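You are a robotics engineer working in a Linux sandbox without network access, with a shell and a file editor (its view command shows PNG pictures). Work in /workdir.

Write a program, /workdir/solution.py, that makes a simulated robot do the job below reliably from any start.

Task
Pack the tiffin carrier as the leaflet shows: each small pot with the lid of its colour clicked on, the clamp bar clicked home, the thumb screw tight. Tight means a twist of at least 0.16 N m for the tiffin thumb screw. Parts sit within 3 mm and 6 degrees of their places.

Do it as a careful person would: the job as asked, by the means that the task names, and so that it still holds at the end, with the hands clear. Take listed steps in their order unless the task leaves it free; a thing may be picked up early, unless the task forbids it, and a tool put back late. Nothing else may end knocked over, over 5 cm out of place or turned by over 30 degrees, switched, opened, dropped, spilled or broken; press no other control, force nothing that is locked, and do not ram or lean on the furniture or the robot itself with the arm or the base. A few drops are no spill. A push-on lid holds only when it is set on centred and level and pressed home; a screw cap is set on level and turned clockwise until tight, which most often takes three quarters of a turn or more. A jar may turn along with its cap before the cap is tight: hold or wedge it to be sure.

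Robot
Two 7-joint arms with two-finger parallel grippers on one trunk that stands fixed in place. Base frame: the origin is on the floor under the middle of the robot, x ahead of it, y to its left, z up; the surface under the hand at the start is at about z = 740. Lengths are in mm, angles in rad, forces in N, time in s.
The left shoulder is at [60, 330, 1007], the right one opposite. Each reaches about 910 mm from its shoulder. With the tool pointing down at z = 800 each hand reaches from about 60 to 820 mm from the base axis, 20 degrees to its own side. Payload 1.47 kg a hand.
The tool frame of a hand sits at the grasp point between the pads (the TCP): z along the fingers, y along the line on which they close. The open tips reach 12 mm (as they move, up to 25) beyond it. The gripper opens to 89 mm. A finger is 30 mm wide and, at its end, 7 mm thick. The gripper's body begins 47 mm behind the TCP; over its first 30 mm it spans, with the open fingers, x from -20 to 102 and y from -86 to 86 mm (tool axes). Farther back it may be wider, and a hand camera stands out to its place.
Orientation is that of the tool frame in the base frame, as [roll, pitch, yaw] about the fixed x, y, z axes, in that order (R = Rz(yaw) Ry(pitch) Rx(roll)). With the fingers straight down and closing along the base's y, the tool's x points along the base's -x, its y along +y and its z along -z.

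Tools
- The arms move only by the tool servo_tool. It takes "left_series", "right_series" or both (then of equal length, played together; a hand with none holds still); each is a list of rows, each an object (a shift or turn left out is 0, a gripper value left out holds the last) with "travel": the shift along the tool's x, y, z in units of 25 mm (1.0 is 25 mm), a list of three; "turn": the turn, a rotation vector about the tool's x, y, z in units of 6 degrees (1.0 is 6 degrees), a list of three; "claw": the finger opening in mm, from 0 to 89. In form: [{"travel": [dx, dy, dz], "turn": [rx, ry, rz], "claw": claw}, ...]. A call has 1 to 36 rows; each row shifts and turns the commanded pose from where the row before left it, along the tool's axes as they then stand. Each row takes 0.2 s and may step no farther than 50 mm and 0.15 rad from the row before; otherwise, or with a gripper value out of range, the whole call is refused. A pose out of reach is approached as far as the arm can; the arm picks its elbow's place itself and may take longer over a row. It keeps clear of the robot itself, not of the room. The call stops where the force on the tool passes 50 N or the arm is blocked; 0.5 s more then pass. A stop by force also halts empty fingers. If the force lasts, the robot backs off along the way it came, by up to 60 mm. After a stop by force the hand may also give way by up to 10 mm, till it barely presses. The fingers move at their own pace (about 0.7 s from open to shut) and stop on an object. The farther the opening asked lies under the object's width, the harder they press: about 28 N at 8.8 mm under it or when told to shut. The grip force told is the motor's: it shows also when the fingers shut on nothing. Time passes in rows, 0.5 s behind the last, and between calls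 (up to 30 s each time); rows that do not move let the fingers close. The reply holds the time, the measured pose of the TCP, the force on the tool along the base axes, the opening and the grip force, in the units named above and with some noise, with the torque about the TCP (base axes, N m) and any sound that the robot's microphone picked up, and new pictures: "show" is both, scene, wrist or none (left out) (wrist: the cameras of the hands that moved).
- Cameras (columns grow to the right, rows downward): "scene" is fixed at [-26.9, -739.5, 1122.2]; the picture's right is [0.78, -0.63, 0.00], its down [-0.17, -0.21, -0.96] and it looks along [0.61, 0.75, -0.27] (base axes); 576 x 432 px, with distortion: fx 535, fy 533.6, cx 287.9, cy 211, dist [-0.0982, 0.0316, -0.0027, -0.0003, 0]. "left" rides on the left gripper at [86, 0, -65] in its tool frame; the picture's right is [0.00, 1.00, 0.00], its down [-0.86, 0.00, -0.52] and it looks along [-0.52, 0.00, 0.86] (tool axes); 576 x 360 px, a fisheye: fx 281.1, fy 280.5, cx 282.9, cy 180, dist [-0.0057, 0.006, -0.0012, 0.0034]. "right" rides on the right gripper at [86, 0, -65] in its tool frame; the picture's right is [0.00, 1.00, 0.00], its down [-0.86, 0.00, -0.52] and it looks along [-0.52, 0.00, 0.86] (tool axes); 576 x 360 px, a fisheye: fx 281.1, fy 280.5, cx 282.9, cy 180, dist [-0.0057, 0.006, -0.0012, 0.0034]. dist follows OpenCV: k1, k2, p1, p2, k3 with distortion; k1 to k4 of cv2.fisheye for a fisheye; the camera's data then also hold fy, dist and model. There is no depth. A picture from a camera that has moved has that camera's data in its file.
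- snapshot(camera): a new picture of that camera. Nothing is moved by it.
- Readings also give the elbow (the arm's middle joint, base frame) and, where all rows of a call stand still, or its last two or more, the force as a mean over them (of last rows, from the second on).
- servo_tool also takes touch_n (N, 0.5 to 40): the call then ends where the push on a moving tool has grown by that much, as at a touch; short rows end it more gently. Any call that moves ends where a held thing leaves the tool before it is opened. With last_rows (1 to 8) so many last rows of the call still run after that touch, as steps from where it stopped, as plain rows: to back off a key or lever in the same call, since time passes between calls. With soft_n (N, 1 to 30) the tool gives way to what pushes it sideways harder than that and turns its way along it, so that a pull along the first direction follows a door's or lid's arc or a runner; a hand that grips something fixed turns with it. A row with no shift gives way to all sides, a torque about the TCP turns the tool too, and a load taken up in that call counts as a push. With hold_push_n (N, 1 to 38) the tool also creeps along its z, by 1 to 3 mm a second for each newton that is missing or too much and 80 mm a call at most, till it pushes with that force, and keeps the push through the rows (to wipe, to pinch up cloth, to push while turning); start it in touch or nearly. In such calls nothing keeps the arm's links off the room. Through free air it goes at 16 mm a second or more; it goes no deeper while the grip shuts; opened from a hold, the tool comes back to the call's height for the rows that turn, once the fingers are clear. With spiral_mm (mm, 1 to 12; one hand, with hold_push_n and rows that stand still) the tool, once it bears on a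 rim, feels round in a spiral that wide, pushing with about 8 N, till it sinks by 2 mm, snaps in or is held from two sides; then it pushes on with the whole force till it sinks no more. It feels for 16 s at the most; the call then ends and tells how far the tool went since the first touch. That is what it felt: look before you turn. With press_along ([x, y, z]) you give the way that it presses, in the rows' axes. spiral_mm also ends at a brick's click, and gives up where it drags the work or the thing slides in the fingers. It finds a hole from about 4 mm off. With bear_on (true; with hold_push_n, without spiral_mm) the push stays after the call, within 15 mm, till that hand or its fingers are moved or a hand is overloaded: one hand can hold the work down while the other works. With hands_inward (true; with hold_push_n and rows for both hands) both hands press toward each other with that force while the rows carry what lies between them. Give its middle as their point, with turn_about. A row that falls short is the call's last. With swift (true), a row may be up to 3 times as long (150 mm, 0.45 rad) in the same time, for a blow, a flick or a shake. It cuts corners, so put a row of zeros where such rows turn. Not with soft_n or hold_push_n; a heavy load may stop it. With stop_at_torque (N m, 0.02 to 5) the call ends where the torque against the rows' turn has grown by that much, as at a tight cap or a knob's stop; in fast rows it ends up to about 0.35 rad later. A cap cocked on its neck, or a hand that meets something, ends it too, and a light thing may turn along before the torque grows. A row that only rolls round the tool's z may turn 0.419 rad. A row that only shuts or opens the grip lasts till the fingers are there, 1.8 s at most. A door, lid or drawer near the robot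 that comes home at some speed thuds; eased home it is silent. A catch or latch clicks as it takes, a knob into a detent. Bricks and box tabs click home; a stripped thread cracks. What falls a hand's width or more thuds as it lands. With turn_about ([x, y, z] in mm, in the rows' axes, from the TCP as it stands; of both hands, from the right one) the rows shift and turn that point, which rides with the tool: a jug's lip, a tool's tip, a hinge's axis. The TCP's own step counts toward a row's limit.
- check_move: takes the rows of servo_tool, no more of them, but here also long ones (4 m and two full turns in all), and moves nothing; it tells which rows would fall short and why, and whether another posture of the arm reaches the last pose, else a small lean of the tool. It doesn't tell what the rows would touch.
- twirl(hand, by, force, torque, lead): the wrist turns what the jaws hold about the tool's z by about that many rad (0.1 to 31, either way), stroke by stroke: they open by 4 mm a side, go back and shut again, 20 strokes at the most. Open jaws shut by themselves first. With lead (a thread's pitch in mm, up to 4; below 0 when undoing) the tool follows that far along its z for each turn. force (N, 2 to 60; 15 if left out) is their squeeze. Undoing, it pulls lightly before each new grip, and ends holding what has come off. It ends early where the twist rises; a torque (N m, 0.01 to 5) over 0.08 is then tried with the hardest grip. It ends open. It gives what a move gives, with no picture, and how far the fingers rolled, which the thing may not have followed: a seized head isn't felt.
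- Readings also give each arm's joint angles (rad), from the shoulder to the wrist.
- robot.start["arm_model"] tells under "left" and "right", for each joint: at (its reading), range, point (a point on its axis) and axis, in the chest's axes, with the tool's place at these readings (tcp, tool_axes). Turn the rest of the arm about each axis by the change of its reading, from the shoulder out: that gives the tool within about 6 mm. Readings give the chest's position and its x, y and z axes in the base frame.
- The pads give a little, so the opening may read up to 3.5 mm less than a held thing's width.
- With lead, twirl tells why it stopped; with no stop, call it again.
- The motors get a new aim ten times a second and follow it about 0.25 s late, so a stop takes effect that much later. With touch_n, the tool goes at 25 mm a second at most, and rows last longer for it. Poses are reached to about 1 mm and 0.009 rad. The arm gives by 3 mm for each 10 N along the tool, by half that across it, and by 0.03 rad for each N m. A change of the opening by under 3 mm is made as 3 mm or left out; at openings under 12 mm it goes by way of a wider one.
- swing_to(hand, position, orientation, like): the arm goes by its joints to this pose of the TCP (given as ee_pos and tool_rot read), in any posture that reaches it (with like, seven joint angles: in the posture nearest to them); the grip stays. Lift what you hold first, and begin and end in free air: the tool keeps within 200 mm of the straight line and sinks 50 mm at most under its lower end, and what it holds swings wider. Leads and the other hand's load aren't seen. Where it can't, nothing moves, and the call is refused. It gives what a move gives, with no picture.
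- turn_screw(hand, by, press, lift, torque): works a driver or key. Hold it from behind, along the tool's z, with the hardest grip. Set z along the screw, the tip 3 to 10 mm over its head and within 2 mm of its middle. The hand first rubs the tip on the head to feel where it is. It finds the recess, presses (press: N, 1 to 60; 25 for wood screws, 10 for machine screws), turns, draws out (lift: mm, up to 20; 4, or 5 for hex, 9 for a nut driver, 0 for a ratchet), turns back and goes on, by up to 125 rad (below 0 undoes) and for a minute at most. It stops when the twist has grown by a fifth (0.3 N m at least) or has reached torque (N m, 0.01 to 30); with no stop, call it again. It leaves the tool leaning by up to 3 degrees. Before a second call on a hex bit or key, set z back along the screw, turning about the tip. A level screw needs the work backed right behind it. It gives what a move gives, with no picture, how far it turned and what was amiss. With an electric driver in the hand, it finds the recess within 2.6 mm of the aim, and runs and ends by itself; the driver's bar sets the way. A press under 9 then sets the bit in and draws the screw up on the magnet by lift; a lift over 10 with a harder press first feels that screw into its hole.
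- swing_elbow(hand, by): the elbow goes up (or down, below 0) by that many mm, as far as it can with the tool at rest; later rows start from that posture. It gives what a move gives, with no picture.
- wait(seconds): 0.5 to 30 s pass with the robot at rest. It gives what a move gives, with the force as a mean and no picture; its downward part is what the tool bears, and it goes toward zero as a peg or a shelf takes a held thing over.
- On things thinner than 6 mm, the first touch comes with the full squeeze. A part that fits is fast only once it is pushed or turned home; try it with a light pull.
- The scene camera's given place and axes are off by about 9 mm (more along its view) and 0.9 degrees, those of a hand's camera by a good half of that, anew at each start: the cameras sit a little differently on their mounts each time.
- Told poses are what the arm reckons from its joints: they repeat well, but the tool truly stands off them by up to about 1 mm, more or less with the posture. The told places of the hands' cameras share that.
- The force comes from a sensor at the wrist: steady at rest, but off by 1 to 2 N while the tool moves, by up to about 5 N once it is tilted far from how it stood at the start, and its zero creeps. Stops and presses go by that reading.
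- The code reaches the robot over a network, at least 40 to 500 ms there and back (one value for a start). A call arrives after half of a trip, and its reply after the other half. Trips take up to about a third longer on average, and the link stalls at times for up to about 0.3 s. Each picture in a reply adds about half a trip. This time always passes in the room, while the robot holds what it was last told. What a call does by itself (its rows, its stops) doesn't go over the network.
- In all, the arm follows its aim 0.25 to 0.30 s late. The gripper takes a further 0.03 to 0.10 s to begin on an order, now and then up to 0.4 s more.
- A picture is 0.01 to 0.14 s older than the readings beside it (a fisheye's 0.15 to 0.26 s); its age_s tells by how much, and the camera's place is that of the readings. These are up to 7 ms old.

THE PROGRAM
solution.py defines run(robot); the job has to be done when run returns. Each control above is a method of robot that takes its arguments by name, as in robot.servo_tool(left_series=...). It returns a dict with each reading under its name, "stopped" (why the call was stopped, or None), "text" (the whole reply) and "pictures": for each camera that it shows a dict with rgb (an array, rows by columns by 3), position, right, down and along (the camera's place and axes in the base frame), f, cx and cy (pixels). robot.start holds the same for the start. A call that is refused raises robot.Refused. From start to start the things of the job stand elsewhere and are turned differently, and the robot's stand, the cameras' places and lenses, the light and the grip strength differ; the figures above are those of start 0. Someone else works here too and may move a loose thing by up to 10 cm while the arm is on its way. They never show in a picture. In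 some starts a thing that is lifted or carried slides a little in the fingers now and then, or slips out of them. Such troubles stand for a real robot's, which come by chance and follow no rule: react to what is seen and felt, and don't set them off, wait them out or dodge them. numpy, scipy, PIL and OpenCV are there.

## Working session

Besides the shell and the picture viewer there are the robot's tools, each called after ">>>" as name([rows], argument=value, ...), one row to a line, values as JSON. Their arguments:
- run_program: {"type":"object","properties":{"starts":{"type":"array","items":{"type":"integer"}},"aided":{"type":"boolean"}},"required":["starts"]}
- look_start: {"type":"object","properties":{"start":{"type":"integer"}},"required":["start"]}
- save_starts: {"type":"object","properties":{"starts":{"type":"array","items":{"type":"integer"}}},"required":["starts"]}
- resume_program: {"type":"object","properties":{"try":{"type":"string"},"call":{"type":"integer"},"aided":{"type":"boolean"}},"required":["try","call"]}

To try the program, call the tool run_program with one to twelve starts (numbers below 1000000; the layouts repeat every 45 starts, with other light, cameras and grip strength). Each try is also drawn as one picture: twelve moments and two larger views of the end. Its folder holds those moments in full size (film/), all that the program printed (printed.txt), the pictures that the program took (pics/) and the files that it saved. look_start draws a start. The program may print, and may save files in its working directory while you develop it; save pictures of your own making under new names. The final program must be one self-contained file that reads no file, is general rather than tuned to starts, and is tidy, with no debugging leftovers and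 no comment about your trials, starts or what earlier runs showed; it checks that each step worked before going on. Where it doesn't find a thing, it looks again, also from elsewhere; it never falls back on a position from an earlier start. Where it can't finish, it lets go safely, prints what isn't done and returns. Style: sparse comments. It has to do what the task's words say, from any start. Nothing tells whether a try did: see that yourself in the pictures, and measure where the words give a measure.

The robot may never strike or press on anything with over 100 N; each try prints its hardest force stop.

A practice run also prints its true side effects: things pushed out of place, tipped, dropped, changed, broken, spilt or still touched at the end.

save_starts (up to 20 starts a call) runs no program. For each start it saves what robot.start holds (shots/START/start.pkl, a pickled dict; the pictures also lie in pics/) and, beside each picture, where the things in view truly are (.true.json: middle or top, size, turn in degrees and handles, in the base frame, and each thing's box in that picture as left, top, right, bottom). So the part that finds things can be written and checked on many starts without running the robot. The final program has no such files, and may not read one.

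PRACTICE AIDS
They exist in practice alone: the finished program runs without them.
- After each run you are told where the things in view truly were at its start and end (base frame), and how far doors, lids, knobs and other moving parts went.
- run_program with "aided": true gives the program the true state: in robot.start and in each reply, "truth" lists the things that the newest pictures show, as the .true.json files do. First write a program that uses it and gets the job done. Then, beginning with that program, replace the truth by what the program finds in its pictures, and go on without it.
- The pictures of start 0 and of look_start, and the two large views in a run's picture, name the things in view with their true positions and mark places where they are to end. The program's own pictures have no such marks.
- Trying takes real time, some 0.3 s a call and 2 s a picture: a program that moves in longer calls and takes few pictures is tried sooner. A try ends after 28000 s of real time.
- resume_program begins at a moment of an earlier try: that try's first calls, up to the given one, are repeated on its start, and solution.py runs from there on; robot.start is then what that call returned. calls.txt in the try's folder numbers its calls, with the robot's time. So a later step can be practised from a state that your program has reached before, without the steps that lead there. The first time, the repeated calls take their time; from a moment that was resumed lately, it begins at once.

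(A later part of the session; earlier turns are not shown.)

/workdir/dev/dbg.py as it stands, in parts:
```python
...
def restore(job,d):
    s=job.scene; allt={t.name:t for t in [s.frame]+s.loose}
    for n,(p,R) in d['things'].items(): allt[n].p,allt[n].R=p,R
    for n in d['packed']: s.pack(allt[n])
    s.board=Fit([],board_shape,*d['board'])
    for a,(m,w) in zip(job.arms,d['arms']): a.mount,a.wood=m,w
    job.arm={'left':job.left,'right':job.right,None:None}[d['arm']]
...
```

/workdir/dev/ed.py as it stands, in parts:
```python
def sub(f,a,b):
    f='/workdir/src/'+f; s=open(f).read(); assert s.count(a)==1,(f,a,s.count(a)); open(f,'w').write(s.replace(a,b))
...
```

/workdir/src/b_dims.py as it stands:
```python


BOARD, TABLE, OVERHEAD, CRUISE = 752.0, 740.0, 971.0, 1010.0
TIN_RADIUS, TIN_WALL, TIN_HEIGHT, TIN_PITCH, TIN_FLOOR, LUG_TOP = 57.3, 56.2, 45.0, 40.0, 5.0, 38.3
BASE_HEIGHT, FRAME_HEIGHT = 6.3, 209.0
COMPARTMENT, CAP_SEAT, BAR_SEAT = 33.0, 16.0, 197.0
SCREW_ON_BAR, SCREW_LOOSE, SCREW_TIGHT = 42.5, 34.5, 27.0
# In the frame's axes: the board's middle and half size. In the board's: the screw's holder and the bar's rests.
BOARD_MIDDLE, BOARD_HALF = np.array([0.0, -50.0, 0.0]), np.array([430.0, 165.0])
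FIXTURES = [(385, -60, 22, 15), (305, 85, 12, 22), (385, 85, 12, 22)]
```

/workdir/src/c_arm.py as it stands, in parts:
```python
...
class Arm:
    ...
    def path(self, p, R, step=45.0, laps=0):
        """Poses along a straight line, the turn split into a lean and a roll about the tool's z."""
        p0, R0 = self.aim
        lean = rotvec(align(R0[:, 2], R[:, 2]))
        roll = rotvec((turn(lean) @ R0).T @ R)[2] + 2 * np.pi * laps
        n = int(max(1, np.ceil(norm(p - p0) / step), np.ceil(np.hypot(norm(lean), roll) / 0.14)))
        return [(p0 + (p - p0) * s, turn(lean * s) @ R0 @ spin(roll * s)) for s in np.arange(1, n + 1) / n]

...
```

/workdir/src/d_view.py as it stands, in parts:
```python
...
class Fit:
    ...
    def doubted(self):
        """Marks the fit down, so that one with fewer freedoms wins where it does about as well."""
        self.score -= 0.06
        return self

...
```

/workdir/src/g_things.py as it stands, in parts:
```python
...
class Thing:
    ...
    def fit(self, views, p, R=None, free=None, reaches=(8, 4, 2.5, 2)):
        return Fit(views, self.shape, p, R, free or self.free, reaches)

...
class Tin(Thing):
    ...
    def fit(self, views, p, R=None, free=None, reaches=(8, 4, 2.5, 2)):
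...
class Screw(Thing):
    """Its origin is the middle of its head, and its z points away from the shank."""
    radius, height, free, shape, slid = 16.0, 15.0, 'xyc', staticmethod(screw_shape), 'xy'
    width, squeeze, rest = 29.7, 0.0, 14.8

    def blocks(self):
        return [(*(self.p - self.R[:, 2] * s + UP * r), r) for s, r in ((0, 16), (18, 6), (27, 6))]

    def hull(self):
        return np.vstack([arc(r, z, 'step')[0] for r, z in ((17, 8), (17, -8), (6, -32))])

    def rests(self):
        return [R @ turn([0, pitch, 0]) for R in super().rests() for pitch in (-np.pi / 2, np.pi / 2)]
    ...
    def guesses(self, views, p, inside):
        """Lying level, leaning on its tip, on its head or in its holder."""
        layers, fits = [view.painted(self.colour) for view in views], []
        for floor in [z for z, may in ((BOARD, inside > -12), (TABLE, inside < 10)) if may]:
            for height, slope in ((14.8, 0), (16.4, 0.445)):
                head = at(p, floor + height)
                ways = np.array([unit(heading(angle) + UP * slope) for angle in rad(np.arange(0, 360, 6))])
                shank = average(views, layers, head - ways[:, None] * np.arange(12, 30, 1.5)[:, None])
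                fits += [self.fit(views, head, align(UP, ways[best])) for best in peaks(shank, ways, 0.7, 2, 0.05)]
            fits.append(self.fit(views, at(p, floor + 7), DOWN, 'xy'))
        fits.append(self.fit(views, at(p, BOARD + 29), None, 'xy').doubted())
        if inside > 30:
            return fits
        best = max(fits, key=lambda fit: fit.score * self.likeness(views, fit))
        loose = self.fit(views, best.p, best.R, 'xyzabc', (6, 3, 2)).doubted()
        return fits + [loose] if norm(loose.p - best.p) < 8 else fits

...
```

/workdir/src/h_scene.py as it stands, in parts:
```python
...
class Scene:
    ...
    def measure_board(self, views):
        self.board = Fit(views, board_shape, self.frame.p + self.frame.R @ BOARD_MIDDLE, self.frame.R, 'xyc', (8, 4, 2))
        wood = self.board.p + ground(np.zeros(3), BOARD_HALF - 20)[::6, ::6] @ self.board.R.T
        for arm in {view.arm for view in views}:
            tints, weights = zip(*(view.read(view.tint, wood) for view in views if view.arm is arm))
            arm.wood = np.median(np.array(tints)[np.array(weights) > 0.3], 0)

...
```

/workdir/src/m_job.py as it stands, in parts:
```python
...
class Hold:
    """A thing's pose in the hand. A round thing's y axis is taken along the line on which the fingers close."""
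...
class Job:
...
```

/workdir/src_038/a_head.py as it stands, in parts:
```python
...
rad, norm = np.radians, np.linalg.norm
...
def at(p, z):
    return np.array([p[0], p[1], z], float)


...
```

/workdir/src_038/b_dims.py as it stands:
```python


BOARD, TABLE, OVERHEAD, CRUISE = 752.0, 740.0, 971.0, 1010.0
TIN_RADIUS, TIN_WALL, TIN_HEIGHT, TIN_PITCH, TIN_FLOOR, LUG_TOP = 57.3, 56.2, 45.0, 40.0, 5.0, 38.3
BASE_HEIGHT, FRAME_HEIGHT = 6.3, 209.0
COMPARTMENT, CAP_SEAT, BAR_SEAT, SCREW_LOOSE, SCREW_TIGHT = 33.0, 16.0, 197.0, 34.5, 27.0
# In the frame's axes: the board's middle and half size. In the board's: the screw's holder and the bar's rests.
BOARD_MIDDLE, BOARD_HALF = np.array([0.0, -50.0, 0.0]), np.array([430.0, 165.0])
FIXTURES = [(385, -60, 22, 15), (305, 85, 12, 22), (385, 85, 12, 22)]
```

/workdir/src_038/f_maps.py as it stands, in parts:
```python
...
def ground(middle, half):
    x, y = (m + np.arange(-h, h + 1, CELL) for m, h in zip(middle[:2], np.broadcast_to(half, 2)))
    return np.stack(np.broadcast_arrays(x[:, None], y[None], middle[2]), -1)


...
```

```bash
cd /workdir; awk '/c392/{f=1} f{print} /DONE 15/{exit}' runs/040_start59/log.txt | cut -c1-200
```

```text
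  c392 r servo n7  p [ 214.  -205.8 1010.6] yaw 90 lean 0 F [-0.2  0.  -0.2] T0.00 w 41.6 0.2 q7 2.0 E-165,-388,1191  
  c393 r servo n23  p [ 214.4 -205.3 1010.2] yaw -91 lean 0 F [-0.3  0.   0.1] T-0.01 w 41.6 0.0 q7 -0.4 E14,-572,1174  
  c394 r servo n1 {'show': 'wrist'} p [ 214.3 -205.3 1010. ] yaw -91 lean 0 F [-0.2 -0.1  0.1] T0.00 w 41.6 0.1 q7 -0.4 E14,-572,1174  
  shot 3
    take thumb screw [ 214.9 -196.5  781. ] err [-0.1 -9.5 18. ] dyaw 0.0 tilt 0/66 sc 0.56 n 79
     grasp thumb screw [ 214.9 -196.5  800.8] yaw -130 lean 0 True 29.7 room 31.9
     grasp thumb screw [ 214.9 -196.5  800.8] yaw -130 lean 0 True 29.7 room 31.9
  c395 r servo n3  p [ 213.7 -204.7 1075.2] yaw -91 lean 0 F [-0.6  0.1  0.1] T-0.01 w 41.6 0.0 q7 -0.4 E23,-560,1193  
  c396 r swing n0 {'position': [310, -390, 1090], 'orientation': [3.141592653589793, 0, 0], 'like': [-0.2, -0.5, 0.0, 2.15, 0.0, 1.5, 0.0]} p [ 310.3 -389.8 1090.3] yaw -180 lean 0 F [-0.2  0.  -0.3] 
  c397 r servo n7  p [ 214.5 -196.7 1008.6] yaw -130 lean 0 F [ 0.1 -0.4 -0.1] T0.00 w 41.6 0.0 q7 -0.5 E-165,-379,1195  
  c398 r servo n1 {'show': 'wrist'} p [ 214.9 -197.1 1008.9] yaw -130 lean 0 F [-0.1  0.  -0.1] T0.00 w 41.6 0.0 q7 -0.5 E-165,-379,1195  
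  shot 4
    take thumb screw [ 214.5 -198.9  756.4] err [-0.2 -1.   0.5] dyaw 0.0 tilt 66/66 sc 0.57 n 410
     grasp thumb screw [ 214.3 -205.9  775.2] yaw -91 lean 0 False 29.7 room 6.3
     grasp thumb screw [ 214.3 -205.9  775.2] yaw -91 lean 0 False 29.7 room 6.3
  c399 r servo n5  p [ 215.  -206.1 1009.2] yaw -91 lean 0 F [ 0.1 -0.1 -0.1] T0.00 w 41.6 0.1 q7 -1.0 E-143,-429,1200  
  c400 r servo n1 {'show': 'wrist'} p [ 214.7 -205.5 1009.3] yaw -91 lean 0 F [-0.2 -0.1  0.1] T0.00 w 41.6 0.1 q7 -1.0 E-143,-429,1200  
  shot 5
    take thumb screw [ 214.5 -198.9  756.4] err [-0.4 -0.9  0.5] dyaw 0.0 tilt 66/66 sc 0.61 n 615
     grasp thumb screw [ 214.5 -205.9  775.2] yaw -91 lean 0 False 29.7 room 6.3
  c401 r servo n4  p [ 215.1 -206.6  870.2] yaw -91 lean 0 F [-0.2  0.   0.3] T0.00 w 41.6 0.1 q7 -1.0 E-134,-433,1208  
  c402 r servo n1 {'show': 'wrist'} p [ 215.  -206.8  869.9] yaw -91 lean 0 F [ 0.  -0.1  0.1] T0.00 w 41.6 0.0 q7 -1.0 E-135,-433,1207  
  shot 6
    take thumb screw [ 214.6 -199.1  756.4] err [-0.2 -1.2  0.5] dyaw 0.0 tilt 66/66 sc 0.59 n 816
     grasp thumb screw [ 214.5 -206.1  775.2] yaw -91 lean 0 False 29.7 room 6.3
  c403 r servo n2  p [ 214.5 -206.8  812.5] yaw -91 lean 0 F [-0.2 -0.1  0.1] T0.00 w 41.6 0.1 q7 -1.0 E-96,-413,1245  
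  c404 r servo n1 {'show': 'wrist'} p [ 214.5 -206.8  812.5] yaw -91 lean 0 F [-0.1  0.1  0.1] T0.00 w 41.6 0.0 q7 -1.0 E-95,-414,1245  
  shot 7
    take thumb screw [ 214.6 -199.1  756.4] err [-0.1 -1.1  0.5] dyaw 0.0 tilt 66/66 sc 0.54 n 815
     grasp thumb screw [ 214.5 -206.1  775.2] yaw -91 lean 0 False 29.7 room 6.3
  c405 r servo n3 {'touch_n': 8} p [ 214.6 -205.9  798.5] yaw -91 lean 0 F [-0.4  0.   0. ] T0.00 w 41.6 0.0 q7 -0.6 E-15,-483,1251  
  c406 r servo n8 {'touch_n': 5} p [ 215.  -205.8  775.9] yaw -91 lean 0 F [-0.9  0.   2.8] T-0.02 w 41.6 0.1 q7 -0.5 E23,-471,1266  
  c407 r servo n1  p [ 214.9 -205.8  775.8] yaw -91 lean 0 F [-0.9  0.   2.7] T-0.02 w 41.6 0.0 q7 -0.5 E23,-471,1266  
  c408 r servo n1  p [ 214.9 -205.8  775.8] yaw -91 lean 0 F [-0.6 -0.1  2.9] T-0.02 w 41.6 0.1 q7 -0.5 E23,-471,1266  
  c409 r servo n1  p [ 215.1 -205.7  775.7] yaw -91 lean 0 F [-0.9  0.7  3.5] T-0.01 w 41.6 0.3 q7 -0.4 E24,-474,1265  
  c410 r servo n1  p [ 216.3 -205.8  776.8] yaw -92 lean 1 F [ 2.1 -1.7  5.5] T-0.02 w 29.6 27.4 q7 -0.4 E23,-475,1264  
  c411 r servo n4  p [ 215.8 -205.8  800.8] yaw -92 lean 1 F [-0.5 -0.2 -0.8] T0.00 w 29.6 28.3 q7 -0.4 E1,-510,1237  
  !! set_aside
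  c412 r servo n7  p [ 215.7 -205.7 1009.3] yaw -91 lean 1 F [-0.3  0.  -0.7] T0.00 w 29.6 27.6 q7 -0.5 E-4,-563,1180  
  c413 r servo n5  p [ 286.9 -197.8 1004.4] yaw -61 lean 24 F [-0.7  0.7 -1.7] T-0.02 w 29.6 28.0 q7 -1.1 E59,-598,1136  
  c414 r servo n4  p [ 286.1 -197.7  852.3] yaw -60 lean 24 F [-0.9  0.4 -1.5] T-0.03 w 29.6 28.0 q7 -1.2 E57,-598,1136  
  c415 r servo n20 {'touch_n': 4.5} p [ 286.9 -197.7  792.9] yaw -60 lean 24 F [-0.7  0.5 -1.6] T-0.02 w 29.6 28.0 q7 -1.2 E84,-590,1150  
  c416 r servo n25 {'touch_n': 3} p [ 286.9 -197.8  782.7] yaw -60 lean 24 F [-0.8  0.5 -0.6] T-0.03 w 29.6 27.7 q7 -1.2 E90,-588,1152 stopped in row 18 (right hand): the force on the tool changed by 
    lower True want [ 279.7 -185.   766.8] got [ 279.9 -185.3  766.8]
  c417 r servo n1  p [ 286.9 -197.8  782.6] yaw -60 lean 24 F [-1.1  0.4 -0.7] T-0.04 w 41.2 0.0 q7 -1.2 E90,-588,1152  
  c418 r servo n5  p [ 286.6 -197.8  828.1] yaw -60 lean 24 F [-0.9  0.5 -0.9] T-0.03 w 41.2 0.0 q7 -1.2 E63,-594,1144  
     grasp thumb screw [ 283.4 -191.4  785.6] yaw 120 lean 0 True 29.7 room 16.7
  c419 r servo n9  p [ 287.3 -197.7 1075.3] yaw -60 lean 24 F [-0.7  0.4 -1. ] T-0.03 w 41.2 0.0 q7 -1.1 E73,-587,1157  
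  c420 r swing n0 {'position': [310, -390, 1090], 'orientation': [3.141592653589793, 0, 0], 'like': [-0.2, -0.5, 0.0, 2.15, 0.0, 1.5, 0.0]} p [ 310.2 -389.8 1089.6] yaw -180 lean 0 F [-0.5 -0.1  0. ] 
  c421 r servo n8  p [ 282.5 -191.4 1009.7] yaw 120 lean 1 F [-1.   0.1 -0.1] T0.00 w 41.2 0.1 q7 1.1 E-138,-227,1204  
  c422 r servo n1 {'show': 'wrist'} p [ 282.6 -191.7 1009.6] yaw 120 lean 0 F [-0.3 -0.1  0. ] T-0.01 w 41.2 0.2 q7 1.1 E-139,-227,1203  
  shot 8
    take thumb screw [ 280.2 -184.   766.8] err [-0.5 -1.  -0.2] dyaw 0.0 tilt 90/90 sc 0.63 n 205
     grasp thumb screw [ 284.1 -189.8  785.6] yaw 124 lean 0 True 29.7 room 16.7
  c423 r servo n3  p [ 282.5 -190.7  880.9] yaw 124 lean 0 F [-0.7 -0.4  0.4] T-0.01 w 41.6 0.0 q7 1.0 E-129,-233,1215  
  c424 r servo n1 {'show': 'wrist'} p [ 283.3 -190.5  880.7] yaw 124 lean 0 F [-0.4 -0.1  0.3] T0.00 w 41.2 0.0 q7 1.0 E-130,-234,1215  
  shot 9
    take thumb screw [ 280.2 -183.6  766.8] err [ 0.2 -0.2 -0.2] dyaw 0.0 tilt 90/90 sc 0.59 n 388
     grasp thumb screw [ 283.7 -189.7  785.6] yaw 120 lean 0 True 29.7 room 16.7
  c425 r servo n2  p [ 284.6 -189.7  822.9] yaw 120 lean 0 F [-0.3  0.1  0. ] T0.00 w 41.2 0.1 q7 1.0 E-95,-229,1240  
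  c426 r servo n1 {'show': 'wrist'} p [ 284.6 -189.7  823.2] yaw 120 lean 0 F [-0.3 -0.2  0.1] T0.00 w 41.2 0.2 q7 1.0 E-96,-230,1240  
  shot 10
    take thumb screw [ 280.  -183.3  766.8] err [-0.1 -0.  -0.2] dyaw 0.0 tilt 90/90 sc 0.74 n 337
     grasp thumb screw [ 283.6 -189.3  785.6] yaw 121 lean 0 True 29.7 room 16.7
  c427 r servo n3 {'touch_n': 8} p [ 284.6 -188.4  809. ] yaw 121 lean 0 F [-0.3  0.1  0.4] T0.00 w 41.2 0.0 q7 1.0 E-82,-230,1249  
  c428 r servo n8 {'touch_n': 5} p [ 283.9 -189.1  785. ] yaw 121 lean 0 F [-0.4 -0.1  0. ] T0.00 w 41.2 0.0 q7 1.0 E-51,-232,1265  
  c429 r servo n1  p [ 284.1 -189.1  784.9] yaw 121 lean 0 F [0.  0.  0.1] T-0.01 w 29.6 28.0 q7 1.0 E-48,-232,1265  
  c430 r servo n4  p [ 284.5 -188.8  809.8] yaw 121 lean 0 F [-0.4  0.  -0.6] T0.00 w 29.6 28.1 q7 1.0 E-79,-233,1251  
  c431 r servo n9  p [ 284.9 -189.3 1059.9] yaw 121 lean 0 F [-0.5 -0.1 -0.6] T0.00 w 29.6 27.3 q7 1.1 E-127,-234,1218  
  c432 r servo n20  p [ 369.  -122.3 1059.8] yaw -81 lean 0 F [-0.8  0.2 -0.7] T0.00 w 29.6 28.1 q7 -1.2 E-1,-333,1297  
  c433 r servo n12  p [ 452.5  -55.9 1060.1] yaw -81 lean 90 F [-1.5  1.6 -2.9] T-0.20 w 29.6 28.0 q7 -2.3 E138,-318,1293  
  c434 r servo n2  p [ 452.2  -54.7 1027.1] yaw -80 lean 90 F [-1.5  1.6 -2.5] T-0.19 w 29.6 28.4 q7 -2.4 E158,-313,1288  
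  c435 r servo n1 {'show': 'wrist'} p [ 451.8  -54.7 1026.7] yaw -80 lean 90 F [-1.5  1.7 -2.7] T-0.21 w 29.6 27.8 q7 -2.4 E157,-313,1287  
  shot 11
    hold thumb screw [-7.   0.  18.2] ax [57.3 -0.1] [ 448.8  -36.8 1019.7] err [-0.2  0.2 -0.3] dyaw 0.0 tilt 0/1
    carrier True lid [448.3 -11.2 918.3] err [ 0.3 -0.2  0.3] dyaw 0.0 tilt 0/0
  c436 r servo n5 {'touch_n': 4.5} p [ 452.4  -55.2 1012.2] yaw -80 lean 90 F [-1.5  1.9 -2.7] T-0.19 w 29.6 28.0 q7 -2.5 E167,-309,1283  
  c437 r servo n30 {'touch_n': 3} p [452.1 -55.6 999.3] yaw -80 lean 90 F [-1.3  1.8 -1.2] T-0.20 w 29.6 27.9 q7 -2.5 E174,-308,1281 stopped in row 23 (right hand): the force on the tool changed by as
    lower True want [449.3 -37.7 991.5] got [449.  -37.7 992.3]
  c438 r servo n20 {'touch_n': 3} p [452.1 -55.6 999.3] yaw -80 lean 90 F [-1.2  1.9 -1. ] T-0.19 w 29.6 27.3 q7 -2.5 E174,-308,1281 stopped in row 4 (right hand): the force on the tool changed by as 
  c439 r servo n1  p [ 451.5  -55.8 1026.8] yaw -80 lean 90 F [-1.7  1.6 -2.9] T-0.20 w 29.6 27.7 q7 -2.4 E157,-313,1288  
  c440 r servo n1  p [ 451.6  -27.8 1026.7] yaw -81 lean 90 F [-1.6  1.6 -2.9] T-0.21 w 29.6 27.9 q7 -2.4 E157,-308,1287  
  c441 r servo n1 {'show': 'wrist'} p [ 451.4  -27.7 1026.9] yaw -81 lean 90 F [-1.5  1.7 -2.7] T-0.19 w 29.6 27.8 q7 -2.4 E157,-308,1288  
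  shot 12
    hold thumb screw [-7.8 -0.  18.9] ax [57.3 -0.1] [ 448.3   -9.1 1019. ] err [-0.7  0.9 -1. ] dyaw 0.0 tilt 0/0
    carrier True lid [448.3 -11.2 918.3] err [ 0.3 -0.2  0.3] dyaw 0.0 tilt 0/0
  c442 r servo n7 {'touch_n': 4.5} p [ 452.5  -28.4 1007.3] yaw -80 lean 90 F [-1.5  1.5 -2.6] T-0.20 w 29.6 27.7 q7 -2.5 E169,-304,1283  
  c443 r servo n33 {'touch_n': 3} p [452.1 -28.  990.4] yaw -81 lean 90 F [-1.7  1.8 -1.3] T-0.21 w 29.6 27.8 q7 -2.5 E178,-301,1277 stopped in row 27 (right hand): the force on the tool changed by as
    lower True want [448.8  -9.7 983.5] got [448.9  -9.4 982.5]
  c444 r servo n1  p [452.1 -28.  990.4] yaw -81 lean 90 F [-1.7  1.6 -1.8] T-0.23 w 45.2 0.1 q7 -2.5 E178,-301,1277  
  c445 r servo n4  p [ 452.3  -28.3 1040.6] yaw -81 lean 90 F [-1.4  1.7 -2.1] T-0.18 w 45.6 0.0 q7 -2.4 E150,-311,1290  
  c446 r servo n2  p [ 452.4  -28.5 1075.3] yaw -81 lean 90 F [-1.1  1.7 -1.6] T-0.16 w 45.6 0.1 q7 -2.3 E130,-317,1296  
  c447 r swing n0 {'position': [310, -390, 1090], 'orientation': [3.141592653589793, 0, 0], 'like': [-0.2, -0.5, 0.0, 2.15, 0.0, 1.5, 0.0]} p [ 309.7 -390.1 1090.1] yaw -180 lean 0 F [-0.6  0.   0.2] 
  c448 r servo n10  p [ 450.1  -11.  1049.1] yaw -141 lean 0 F [-0.3 -0.1  0.1] T-0.01 w 50.4 0.0 q7 0.0 E127,-291,1294  
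  c449 r servo n1 {'show': 'wrist'} p [ 449.6   -9.5 1049.3] yaw -141 lean 0 F [-0.4 -0.1  0.2] T-0.01 w 50.4 0.1 q7 0.0 E128,-291,1293  
  shot 13
    carrier True lid [447.8 -10.  918.3] err [-1.2  1.   0.3] dyaw 0.0 tilt 0/0
    take thumb screw [447.8  -9.5 983.5] err [-1.2  0.5 -0.5] dyaw 0.0 tilt 0/0 sc 0.88 n 80
DONE 15 call 449 166s [447.8  -9.5 983.5] err [-1.2  0.5 -0.5] dyaw 0.0 tilt 0/0
```

```bash
cd /workdir; awk '{print} /c392/{exit}' runs/040_start59/log.txt | cut -c1-200
```

```text
  c380 r servo n1  p [ 448.7  -10.2 1009.9] yaw -89 lean 0 F [-0.2 -0.1  0.1] T-0.01 w 0.0 20.1 q7 -0.9 E128,-288,1294  
STEP 15 the thumb screw in the bar
     grasp thumb screw [ 213.4 -205.3  775.2] yaw 90 lean 0 True 29.7 room 6.3
  c381 r servo n23  p [ 213.5 -204.4 1010.1] yaw 90 lean 0 F [0.  0.2 0.2] T0.00 w 41.6 0.0 q7 1.7 E-192,-272,1154  
  c382 r servo n1 {'show': 'wrist'} p [ 213.2 -204.6 1010.1] yaw 90 lean 0 F [-0.2  0.   0.3] T0.00 w 41.6 0.0 q7 1.7 E-192,-273,1155  
  shot 0
    take thumb screw [ 214.6 -199.2  756.4] err [-0.4 -1.2  0.5] dyaw 0.0 tilt 66/66 sc 0.98 n 155
     grasp thumb screw [ 214.6 -206.2  775.2] yaw 90 lean 0 True 29.7 room 6.3
  c383 r servo n4  p [ 214.9 -205.7  870.3] yaw 90 lean 0 F [-0.4  0.   0.3] T0.00 w 41.6 0.1 q7 1.7 E-201,-292,1145  
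  c384 r servo n1 {'show': 'wrist'} p [ 214.9 -206.   870.1] yaw 90 lean 0 F [-0.3 -0.1  0.1] T-0.01 w 41.6 0.2 q7 1.7 E-200,-293,1145  
  shot 1
    take thumb screw [ 214.6 -198.9  756.4] err [-0.4 -1.   0.5] dyaw 0.0 tilt 66/66 sc 0.94 n 264
     grasp thumb screw [ 214.6 -205.9  775.2] yaw 90 lean 0 True 29.7 room 6.3
  c385 r servo n2  p [ 214.7 -205.5  813.4] yaw 90 lean 0 F [ 0.5 -0.3 -0.2] T0.00 w 41.6 0.1 q7 2.0 E-121,-379,1238  
  c386 r servo n1 {'show': 'wrist'} p [ 214.6 -206.1  812.8] yaw 90 lean 0 F [-0.3 -0.1  0.2] T0.00 w 41.6 0.0 q7 2.0 E-122,-380,1237  
  shot 2
    take thumb screw [ 214.5 -198.8  756.4] err [-0.4 -0.8  0.5] dyaw 0.0 tilt 66/66 sc 0.91 n 344
     grasp thumb screw [ 214.4 -205.8  775.2] yaw 89 lean 0 True 29.7 room 6.3
  c387 r servo n3 {'touch_n': 8} p [ 214.8 -206.   806.6] yaw 90 lean 0 F [-0.2 -0.1  0.2] T0.00 w 41.6 0.0 q7 2.0 E-110,-382,1244  ["right hand out of reach, approached as far as the arm can: row 2 (
  c388 r servo n11 {'touch_n': 5} p [ 214.8 -205.9  806.8] yaw 90 lean 0 F [-0.2  0.1  0.1] T0.00 w 41.6 0.1 q7 2.0 E-110,-382,1244  
  c389 r servo n1  p [ 214.8 -205.9  806.8] yaw 90 lean 0 F [-0.2 -0.1  0. ] T-0.01 w 41.6 0.2 q7 2.0 E-110,-382,1244  ["right hand out of reach, approached as far as the arm can: row 1 (row 1: the ar
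  c390 r servo n1  p [ 214.8 -205.9  806.8] yaw 90 lean 0 F [-0.3  0.   0.2] T0.00 w 41.6 0.1 q7 2.0 E-110,-382,1244  ["right hand out of reach, approached as far as the arm can: row 1 (row 1: the arm
  c391 r servo n1  p [ 214.8 -205.9  806.8] yaw 90 lean 0 F [-0.3 -0.2  0. ] T0.00 w 41.6 0.1 q7 2.0 E-110,-382,1244  ["right hand out of reach, approached as far as the arm can: row 1 (row 1: the arm
     grasp thumb screw [ 214.4 -205.8  775.2] yaw -91 lean 0 False 29.7 room 6.3
  c392 r servo n7  p [ 214.  -205.8 1010.6] yaw 90 lean 0 F [-0.2  0.  -0.2] T0.00 w 41.6 0.2 q7 2.0 E-165,-388,1191  
```

```bash
cd /workdir; cat > /tmp/e.py <<'EOF'
import sys; sys.path.insert(0,'dev')
from ed import *
sub('b_dims.py',"= 42.5,","= 43.5,")
sub('g_things.py',"""    width, squeeze, rest = 29.7, 0.0, 14.8
""","""    width, squeeze, rest, holder = 29.7, 0.0, 14.8, None
""")
sub('g_things.py',"""        fits.append(self.fit(views, at(p, BOARD + 29), None, 'xy').doubted())
""","""        if norm((p - self.holder)[:2]) < 25:
            fits.append(self.fit(views, at(p, BOARD + 29), None, 'xy'))
""")
sub('h_scene.py',"""        wood = self.board.p + ground(""","""        self.screw.holder = self.board.p + self.board.R @ FIXTURES[0][:3]
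        wood = self.board.p + ground(""")
EOF
python3 /tmp/e.py
sed -i "s|    s.board=Fit(\[\],board_shape,\*d\['board'\])|    s.board=Fit([],board_shape,*d['board']); s.screw.holder=s.board.p+s.board.R@FIXTURES[0][:3]|" dev/dbg.py; grep -n "s.board=Fit" dev/dbg.py
cat > dev/exp.py <<'EOF'

_restore=restore
H=[]
def restore(job,d):
    _restore(job,d); NCALL[0]=392; H.append(Hold(job.right,job.scene.screw))
_fetch=Job.fetch
def fetch(job,thing):
    if H: job.hold=H.pop(); return job.hold
    return _fetch(job,thing)
Job.fetch=fetch
EOF
EXP=1 python3 dev/mk.py 99 039_start59 15; grep -h "found thumb" runs/0[23]*/log.txt | cut -c1-100 | sort -u | head -40
```

```text
72:    s.board=Fit([],board_shape,*d['board']); s.screw.holder=s.board.p+s.board.R@FIXTURES[0][:3]
resume at call 379
    found thumb screw [ 213.4 -198.3  756.4] err [-1.7 -0.3  0.5] dyaw 0.0 tilt 66/66
    found thumb screw [ 214.1 -198.6  756.4] err [-1.  -0.6  0.5] dyaw 0.0 tilt 66/66
    found thumb screw [ 256.8 -375.6  766.8] err [-1.  -1.6 -0.2] dyaw 0.0 tilt 90/90
    found thumb screw [ 256.8 -375.7  766.8] err [-2.7 -2.1 -0.2] dyaw 0.0 tilt 90/90
    found thumb screw [ 278.6 -267.1  766.8] err [ 0.4 -1.3 -0.2] dyaw 0.0 tilt 90/90
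    found thumb screw [ 278.9 -266.9  766.8] err [ 0.6 -1.1 -0.2] dyaw 0.0 tilt 90/90
    found thumb screw [ 290.7 -299.5  766.8] err [-1.4 -1.1 -0.2] dyaw 0.0 tilt 90/90
    found thumb screw [ 310.5 -427.8  766.8] err [-0.3 -0.9 -0.2] dyaw 0.0 tilt 90/90
    found thumb screw [ 310.6 -427.6  766.8] err [-0.1 -0.6 -0.2] dyaw 0.0 tilt 90/90
    found thumb screw [ 328.5 -412.4  754.8] err [-0.6 -1.4  0.8] dyaw 0.0 tilt 90/90
    found thumb screw [ 328.6 -412.4  754.8] err [-0.5 -1.5  0.8] dyaw 0.0 tilt 90/90
    found thumb screw [ 333.1 -288.7  766.8] err [ 0.7  0.1 -0.2] dyaw 0.0 tilt 90/90
    found thumb screw [ 363.7 -467.   747. ] err [-0.3  1.   0. ] dyaw 0.0 tilt 180/180
    found thumb screw [ 364.4 -468.2  747. ] err [ 0.4 -0.2  0. ] dyaw 0.0 tilt 180/180
    found thumb screw [ 366.9 -302.8  766.8] err [-0.7  0.5 -0.2] dyaw 0.0 tilt 90/90
    found thumb screw [ 372.6 -239.3  766.8] err [-0.3 -1.3 -0.2] dyaw 0.0 tilt 90/90
    found thumb screw [ 373.5 -239.   766.8] err [ 0.5 -1.  -0.2] dyaw 0.0 tilt 90/90
    found thumb screw [ 419.8 -195.6  766.8] err [ 0.6 -1.6 -0.2] dyaw 0.0 tilt 90/90
    found thumb screw [ 423.2 -283.9  766.8] err [ 0.1 -0.6 -0.2] dyaw 0.0 tilt 90/90
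    found thumb screw [ 429.9 -250.3  766.8] err [ 0.6 -1.8 -0.2] dyaw 0.0 tilt 90/90
    found thumb screw [ 465.5 -265.9  766.8] err [ 0.5  0.3 -0.2] dyaw 0.0 tilt 90/90
    found thumb screw [ 483.5 -280.8  766.8] err [-0.4  0.2 -0.2] dyaw 0.0 tilt 90/90
    found thumb screw [ 495.2 -277.1  766.8] err [ 0.2  0.3 -0.2] dyaw 0.0 tilt 90/90
    found thumb screw [252.   51.6 766.8] err [-0.7  0.  -0.2] dyaw 0.0 tilt 90/90
    found thumb screw [252.4  51.3 766.8] err [-0.4 -0.3 -0.2] dyaw 0.0 tilt 90/90
    found thumb screw [299.6  -9.5 766.8] err [-1.4  0.1 -0.2] dyaw 0.0 tilt 90/90
    found thumb screw [363.  -49.4 766.8] err [-0.9  0.8 -0.2] dyaw 0.0 tilt 90/90
    found thumb screw [364.6 -49.3 766.8] err [ 0.8  0.9 -0.2] dyaw 0.0 tilt 90/90
    found thumb screw [418.5 -71.1 766.8] err [ 0.1 -0.6 -0.2] dyaw 0.0 tilt 90/90
    found thumb screw [418.7 -71.4 766.8] err [ 0.3 -0.9 -0.2] dyaw 0.0 tilt 90/90
    found thumb screw [418.9 -71.4 766.8] err [ 0.6 -0.9 -0.2] dyaw 0.0 tilt 90/90
    found thumb screw [419.1 -71.6 766.8] err [ 0.8 -1.1 -0.2] dyaw 0.0 tilt 90/90
```

>>> resume_program(try="039_start59", call=392, aided=true)

```text
start 59: the program ran to its end; ended at 951 s after 53 calls; force stops 0; side effects: none; picture: runs/041_start59/film.png
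truly, at the start (base frame, mm): rice tin middle [485.0, 165.0, 774.0], turned -90.0 degrees; dal tin middle [492.0, 397.0, 774.0], turned 139.0 degrees; egg curry tin middle [301.0, 429.0, 773.0], turned 10.0 degrees; divided tin middle [274.0, 146.0, 774.0], turned 91.0 degrees; chutney pot middle [369.0, -361.0, 764.0], turned -144.0 degrees; laddoo middle [302.0, -202.0, 768.0], turned -29.0 degrees; pickle pot middle [308.0, 20.0, 764.0], turned -36.0 degrees; laddoo middle [240.0, -307.0, 768.0], turned 110.0 degrees; tiffin lid middle [479.0, -207.0, 765.0], turned 94.0 degrees; chutney pot lid middle [246.0, -77.0, 758.0], turned -13.0 degrees; pickle pot lid middle [404.0, -426.0, 758.0], turned 174.0 degrees; tiffin clamp bar middle [485.0, -355.0, 770.0], turned -90.0 degrees; tiffin thumb screw middle [215.0, -187.0, 751.0], turned 157.0 degrees; tiffin frame middle [450.0, -10.0, 856.0], turned -90.0 degrees; tiffin parts board middle [400.0, -10.0, 757.0], turned -90.0 degrees; tiffin leaflet middle [787.0, 13.0, 873.0], turned -91.0 degrees
truly, at the end (base frame, mm): rice tin middle [449.0, -11.0, 780.0], turned -83.0 degrees; dal tin middle [449.0, -12.0, 820.0], turned 97.0 degrees; egg curry tin middle [449.0, -12.0, 860.0], turned -83.0 degrees; divided tin middle [449.0, -12.0, 900.0], turned 97.0 degrees; tiffin lid middle [449.0, -12.0, 931.0], turned 120.0 degrees; tiffin clamp bar middle [450.0, -11.0, 957.0], turned 97.0 degrees; tiffin thumb screw middle [450.0, -11.0, 964.0], turned -26.0 degrees
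steps done 17 calls 432 shots 6 450s
```

```bash
cd /workdir; awk '{print} /DONE 15/{exit}' runs/041_start59/log.txt | cut -c1-180
```

```text
  c380 r servo n20  p [ 215.1 -205.7 1008.7] yaw 89 lean 0 F [-0.4 -0.1 -0.8] T0.00 w 29.2 28.1 q7 2.7 E-4,-562,1181  
STEP 15 the thumb screw in the bar
  c381 r servo n2  p [ 216.3 -206.4 1058.9] yaw 89 lean 0 F [-0.3  0.  -0.7] T-0.01 w 29.2 27.4 q7 2.7 E3,-555,1194  
  c382 r servo n24  p [ 333.8 -128.8 1060.2] yaw -80 lean 0 F [-0.4 -0.1 -0.6] T0.00 w 29.2 27.8 q7 -0.1 E280,-495,1118  
  c383 r servo n9  p [ 452.3  -54.2 1059.7] yaw -80 lean 66 F [-1.5  1.6 -2.5] T-0.16 w 29.2 28.4 q7 -0.6 E254,-542,931  
  c384 r servo n2  p [ 451.5  -53.4 1016.7] yaw -80 lean 66 F [-1.4  1.4 -2.3] T-0.16 w 29.2 28.7 q7 -0.7 E237,-560,939  
  c385 r servo n1 {'show': 'wrist'} p [ 451.9  -53.6 1017.1] yaw -80 lean 66 F [-1.1  1.6 -2.3] T-0.11 w 29.2 27.9 q7 -0.7 E237,-558,940  
  shot 0
    hold thumb screw [-6.8 -0.  19.8] ax [52.4 -1.5] [ 448.9  -38.5 1002.9] err [-0.1 -1.4  0.9] dyaw 0.0 tilt 0/0
    carrier True lid [448.3 -11.2 918.3] err [ 0.3 -0.2  0.3] dyaw 0.0 tilt 0/0
  c386 r servo n2 {'touch_n': 4.5} p [ 452.7  -52.7 1020.4] yaw -81 lean 66 F [-1.5  2.3 -2.7] T-0.17 w 29.2 27.5 q7 -0.7 E236,-565,958  
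  c387 r servo n30 {'touch_n': 3} p [ 452.   -52.1 1007.6] yaw -81 lean 66 F [-1.   1.9 -1.2] T-0.14 w 29.2 27.9 q7 -0.8 E228,-573,982 stopped in row 24 (right hand): the force on 
    lower True want [449.3 -37.7 992.5] got [449.1 -37.  993.3]
  c388 r servo n20 {'touch_n': 3} p [ 452.   -52.1 1007.6] yaw -81 lean 66 F [-1.1  1.9 -1.2] T-0.14 w 29.2 28.2 q7 -0.8 E228,-573,982 stopped in row 4 (right hand): the force on t
  c389 r servo n1  p [ 451.9  -52.  1017.8] yaw -81 lean 66 F [-1.2  1.3 -2.5] T-0.14 w 29.2 28.5 q7 -0.8 E230,-573,988  
  c390 r servo n1  p [ 451.8  -25.8 1018.1] yaw -81 lean 66 F [-0.8  1.5 -2.3] T-0.10 w 29.2 27.5 q7 -0.8 E247,-562,997  
  c391 r servo n1 {'show': 'wrist'} p [ 451.6  -24.4 1018. ] yaw -81 lean 66 F [-1.2  1.6 -2.3] T-0.12 w 29.2 28.4 q7 -0.8 E247,-561,997  
  shot 1
    hold thumb screw [-7.4  0.4 20.5] ax [52.4 -1.5] [ 449.    -8.9 1002.9] err [ 0.   0.1 -0.1] dyaw 0.0 tilt 0/0
    carrier True lid [448.3 -11.2 918.3] err [ 0.3 -0.2  0.3] dyaw 0.0 tilt 0/0
  c392 r servo n2 {'touch_n': 4.5} p [ 451.2  -24.9 1014.4] yaw -81 lean 66 F [-1.3  1.5 -2.3] T-0.15 w 29.2 28.0 q7 -0.8 E246,-562,995  
  c393 r servo n33 {'touch_n': 3} p [ 451.7  -25.7 1009. ] yaw -81 lean 66 F [-0.7  0.6 -3.1] T-0.17 w 29.2 27.9 q7 -0.8 E246,-561,994 stopped in row 11 (right hand): the force on 
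  c394 r servo n25 {'touch_n': 5} p [ 451.6  -25.9 1008.6] yaw -81 lean 66 F [-0.5  0.6 -3. ] T-0.18 w 29.2 27.6 q7 -0.8 E245,-563,993 stopped in row 6 (right hand): the force on t
    lower False want [448.8  -9.7 983.5] got [449.1 -10.4 993.5]
  c395 r servo n1  p [ 451.3  -24.9 1018.9] yaw -81 lean 66 F [-1.5  1.3 -2.7] T-0.16 w 29.2 28.3 q7 -0.8 E247,-560,999  
  c396 r servo n1  p [ 451.2  -24.8 1018.7] yaw -81 lean 66 F [-1.4  1.4 -2.6] T-0.17 w 29.2 27.8 q7 -0.8 E247,-561,998  
  c397 r servo n1 {'show': 'wrist'} p [ 451.3  -24.9 1018.7] yaw -81 lean 66 F [-1.4  1.2 -2.6] T-0.17 w 29.2 28.1 q7 -0.8 E247,-561,998  
  shot 2
    hold thumb screw [-7.4  0.4 20.4] ax [52.4 -1.5] [ 448.7   -9.5 1003.6] err [ 0.7 -0.5  0.6] dyaw 0.0 tilt 0/0
    carrier True lid [448.3 -11.2 918.3] err [ 0.3 -0.2  0.3] dyaw 0.0 tilt 0/0
  c398 r servo n2 {'touch_n': 4.5} p [ 451.1  -24.5 1014.8] yaw -80 lean 66 F [-1.3  1.4 -2.4] T-0.14 w 29.2 28.2 q7 -0.8 E248,-560,995  
  c399 r servo n33 {'touch_n': 3} p [ 451.2  -24.9 1010.3] yaw -80 lean 66 F [-1.2  0.8 -2.3] T-0.18 w 29.2 28.1 q7 -0.8 E246,-561,996 stopped in row 10 (right hand): the force on 
  c400 r servo n27 {'touch_n': 5} p [ 451.6  -25.9 1009.1] yaw -80 lean 66 F [-0.4  0.5 -3.2] T-0.18 w 29.2 28.5 q7 -0.8 E246,-562,995 stopped in row 7 (right hand): the force on t
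    lower False want [448.8  -9.7 983.5] got [449.  -10.4 994. ]
  c401 r servo n1  p [ 450.5  -23.8 1018.6] yaw -80 lean 66 F [-1.4  1.6 -2.5] T-0.16 w 29.2 28.1 q7 -0.8 E248,-560,998  
  c402 r servo n1  p [ 451.8  -26.1 1017.9] yaw -80 lean 66 F [-1.6  1.6 -2.5] T-0.19 w 29.2 27.6 q7 -0.8 E247,-562,998  
  c403 r servo n1 {'show': 'wrist'} p [ 452.   -26.1 1018. ] yaw -80 lean 66 F [-1.6  1.6 -2.5] T-0.18 w 29.2 27.8 q7 -0.8 E247,-562,998  
  shot 3
    hold thumb screw [-7.4  0.4 20.5] ax [52.4 -1.5] [ 449.4  -10.6 1003. ] err [ 0.4 -0.5 -0. ] dyaw 0.0 tilt 0/0
    carrier True lid [448.3 -11.2 918.3] err [ 0.3 -0.2  0.3] dyaw 0.0 tilt 0/0
  c404 r servo n2 {'touch_n': 4.5} p [ 451.8  -26.9 1015. ] yaw -81 lean 66 F [-1.6  1.4 -2.4] T-0.18 w 29.2 27.6 q7 -0.8 E245,-563,997  
  c405 r servo n34 {'touch_n': 3} p [452.3 -26.3 999. ] yaw -81 lean 66 F [-0.5  2.3 -1.4] T-0.21 w 29.2 28.1 q7 -0.8 E242,-563,993 stopped in row 26 (right hand): the force on the
    lower True want [449.  -11.  983.5] got [449.9 -10.8 983.9]
  c406 r servo n1  p [451.2 -25.8 998.7] yaw -81 lean 66 F [-1.6  1.6 -1.7] T-0.19 w 45.2 0.2 q7 -0.8 E242,-563,993  
  c407 r servo n4  p [ 449.5  -25.7 1048.6] yaw -81 lean 66 F [-1.4  1.4 -1.8] T-0.17 w 45.2 0.1 q7 -0.7 E248,-561,1015  
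  c408 r servo n1  p [ 449.6  -25.7 1075.6] yaw -81 lean 66 F [-1.5  1.5 -1.3] T-0.18 w 45.2 0.1 q7 -0.7 E251,-558,1026  
  c409 r swing n0 {'position': [310, -390, 1090], 'orientation': [3.141592653589793, 0, 0], 'like': [-0.2, -0.5, 0.0, 2.15, 0.0, 1.5, 0.0]} p [ 310.1 -390.  1089.7] yaw -180 lean 0
  c410 r servo n10  p [ 449.9  -11.6 1048.5] yaw -141 lean 0 F [-0.7 -0.1  0.1] T0.00 w 50.4 0.0 q7 0.0 E128,-291,1293  
  c411 r servo n1 {'show': 'wrist'} p [ 450.2  -10.6 1048.7] yaw -141 lean 0 F [-0.8  0.   0.1] T0.00 w 50.4 0.1 q7 0.0 E129,-291,1294  
  shot 4
    carrier True lid [448.3 -10.8 918.3] err [-0.7  0.2  0.3] dyaw 0.0 tilt 0/0
    take thumb screw [448.3 -10.1 983.5] err [-0.7 -0.1 -0.5] dyaw 0.0 tilt 0/0 sc 0.90 n 80
DONE 15 call 411 95s [448.3 -10.1 983.5] err [-0.7 -0.1 -0.5] dyaw 0.0 tilt 0/0
```

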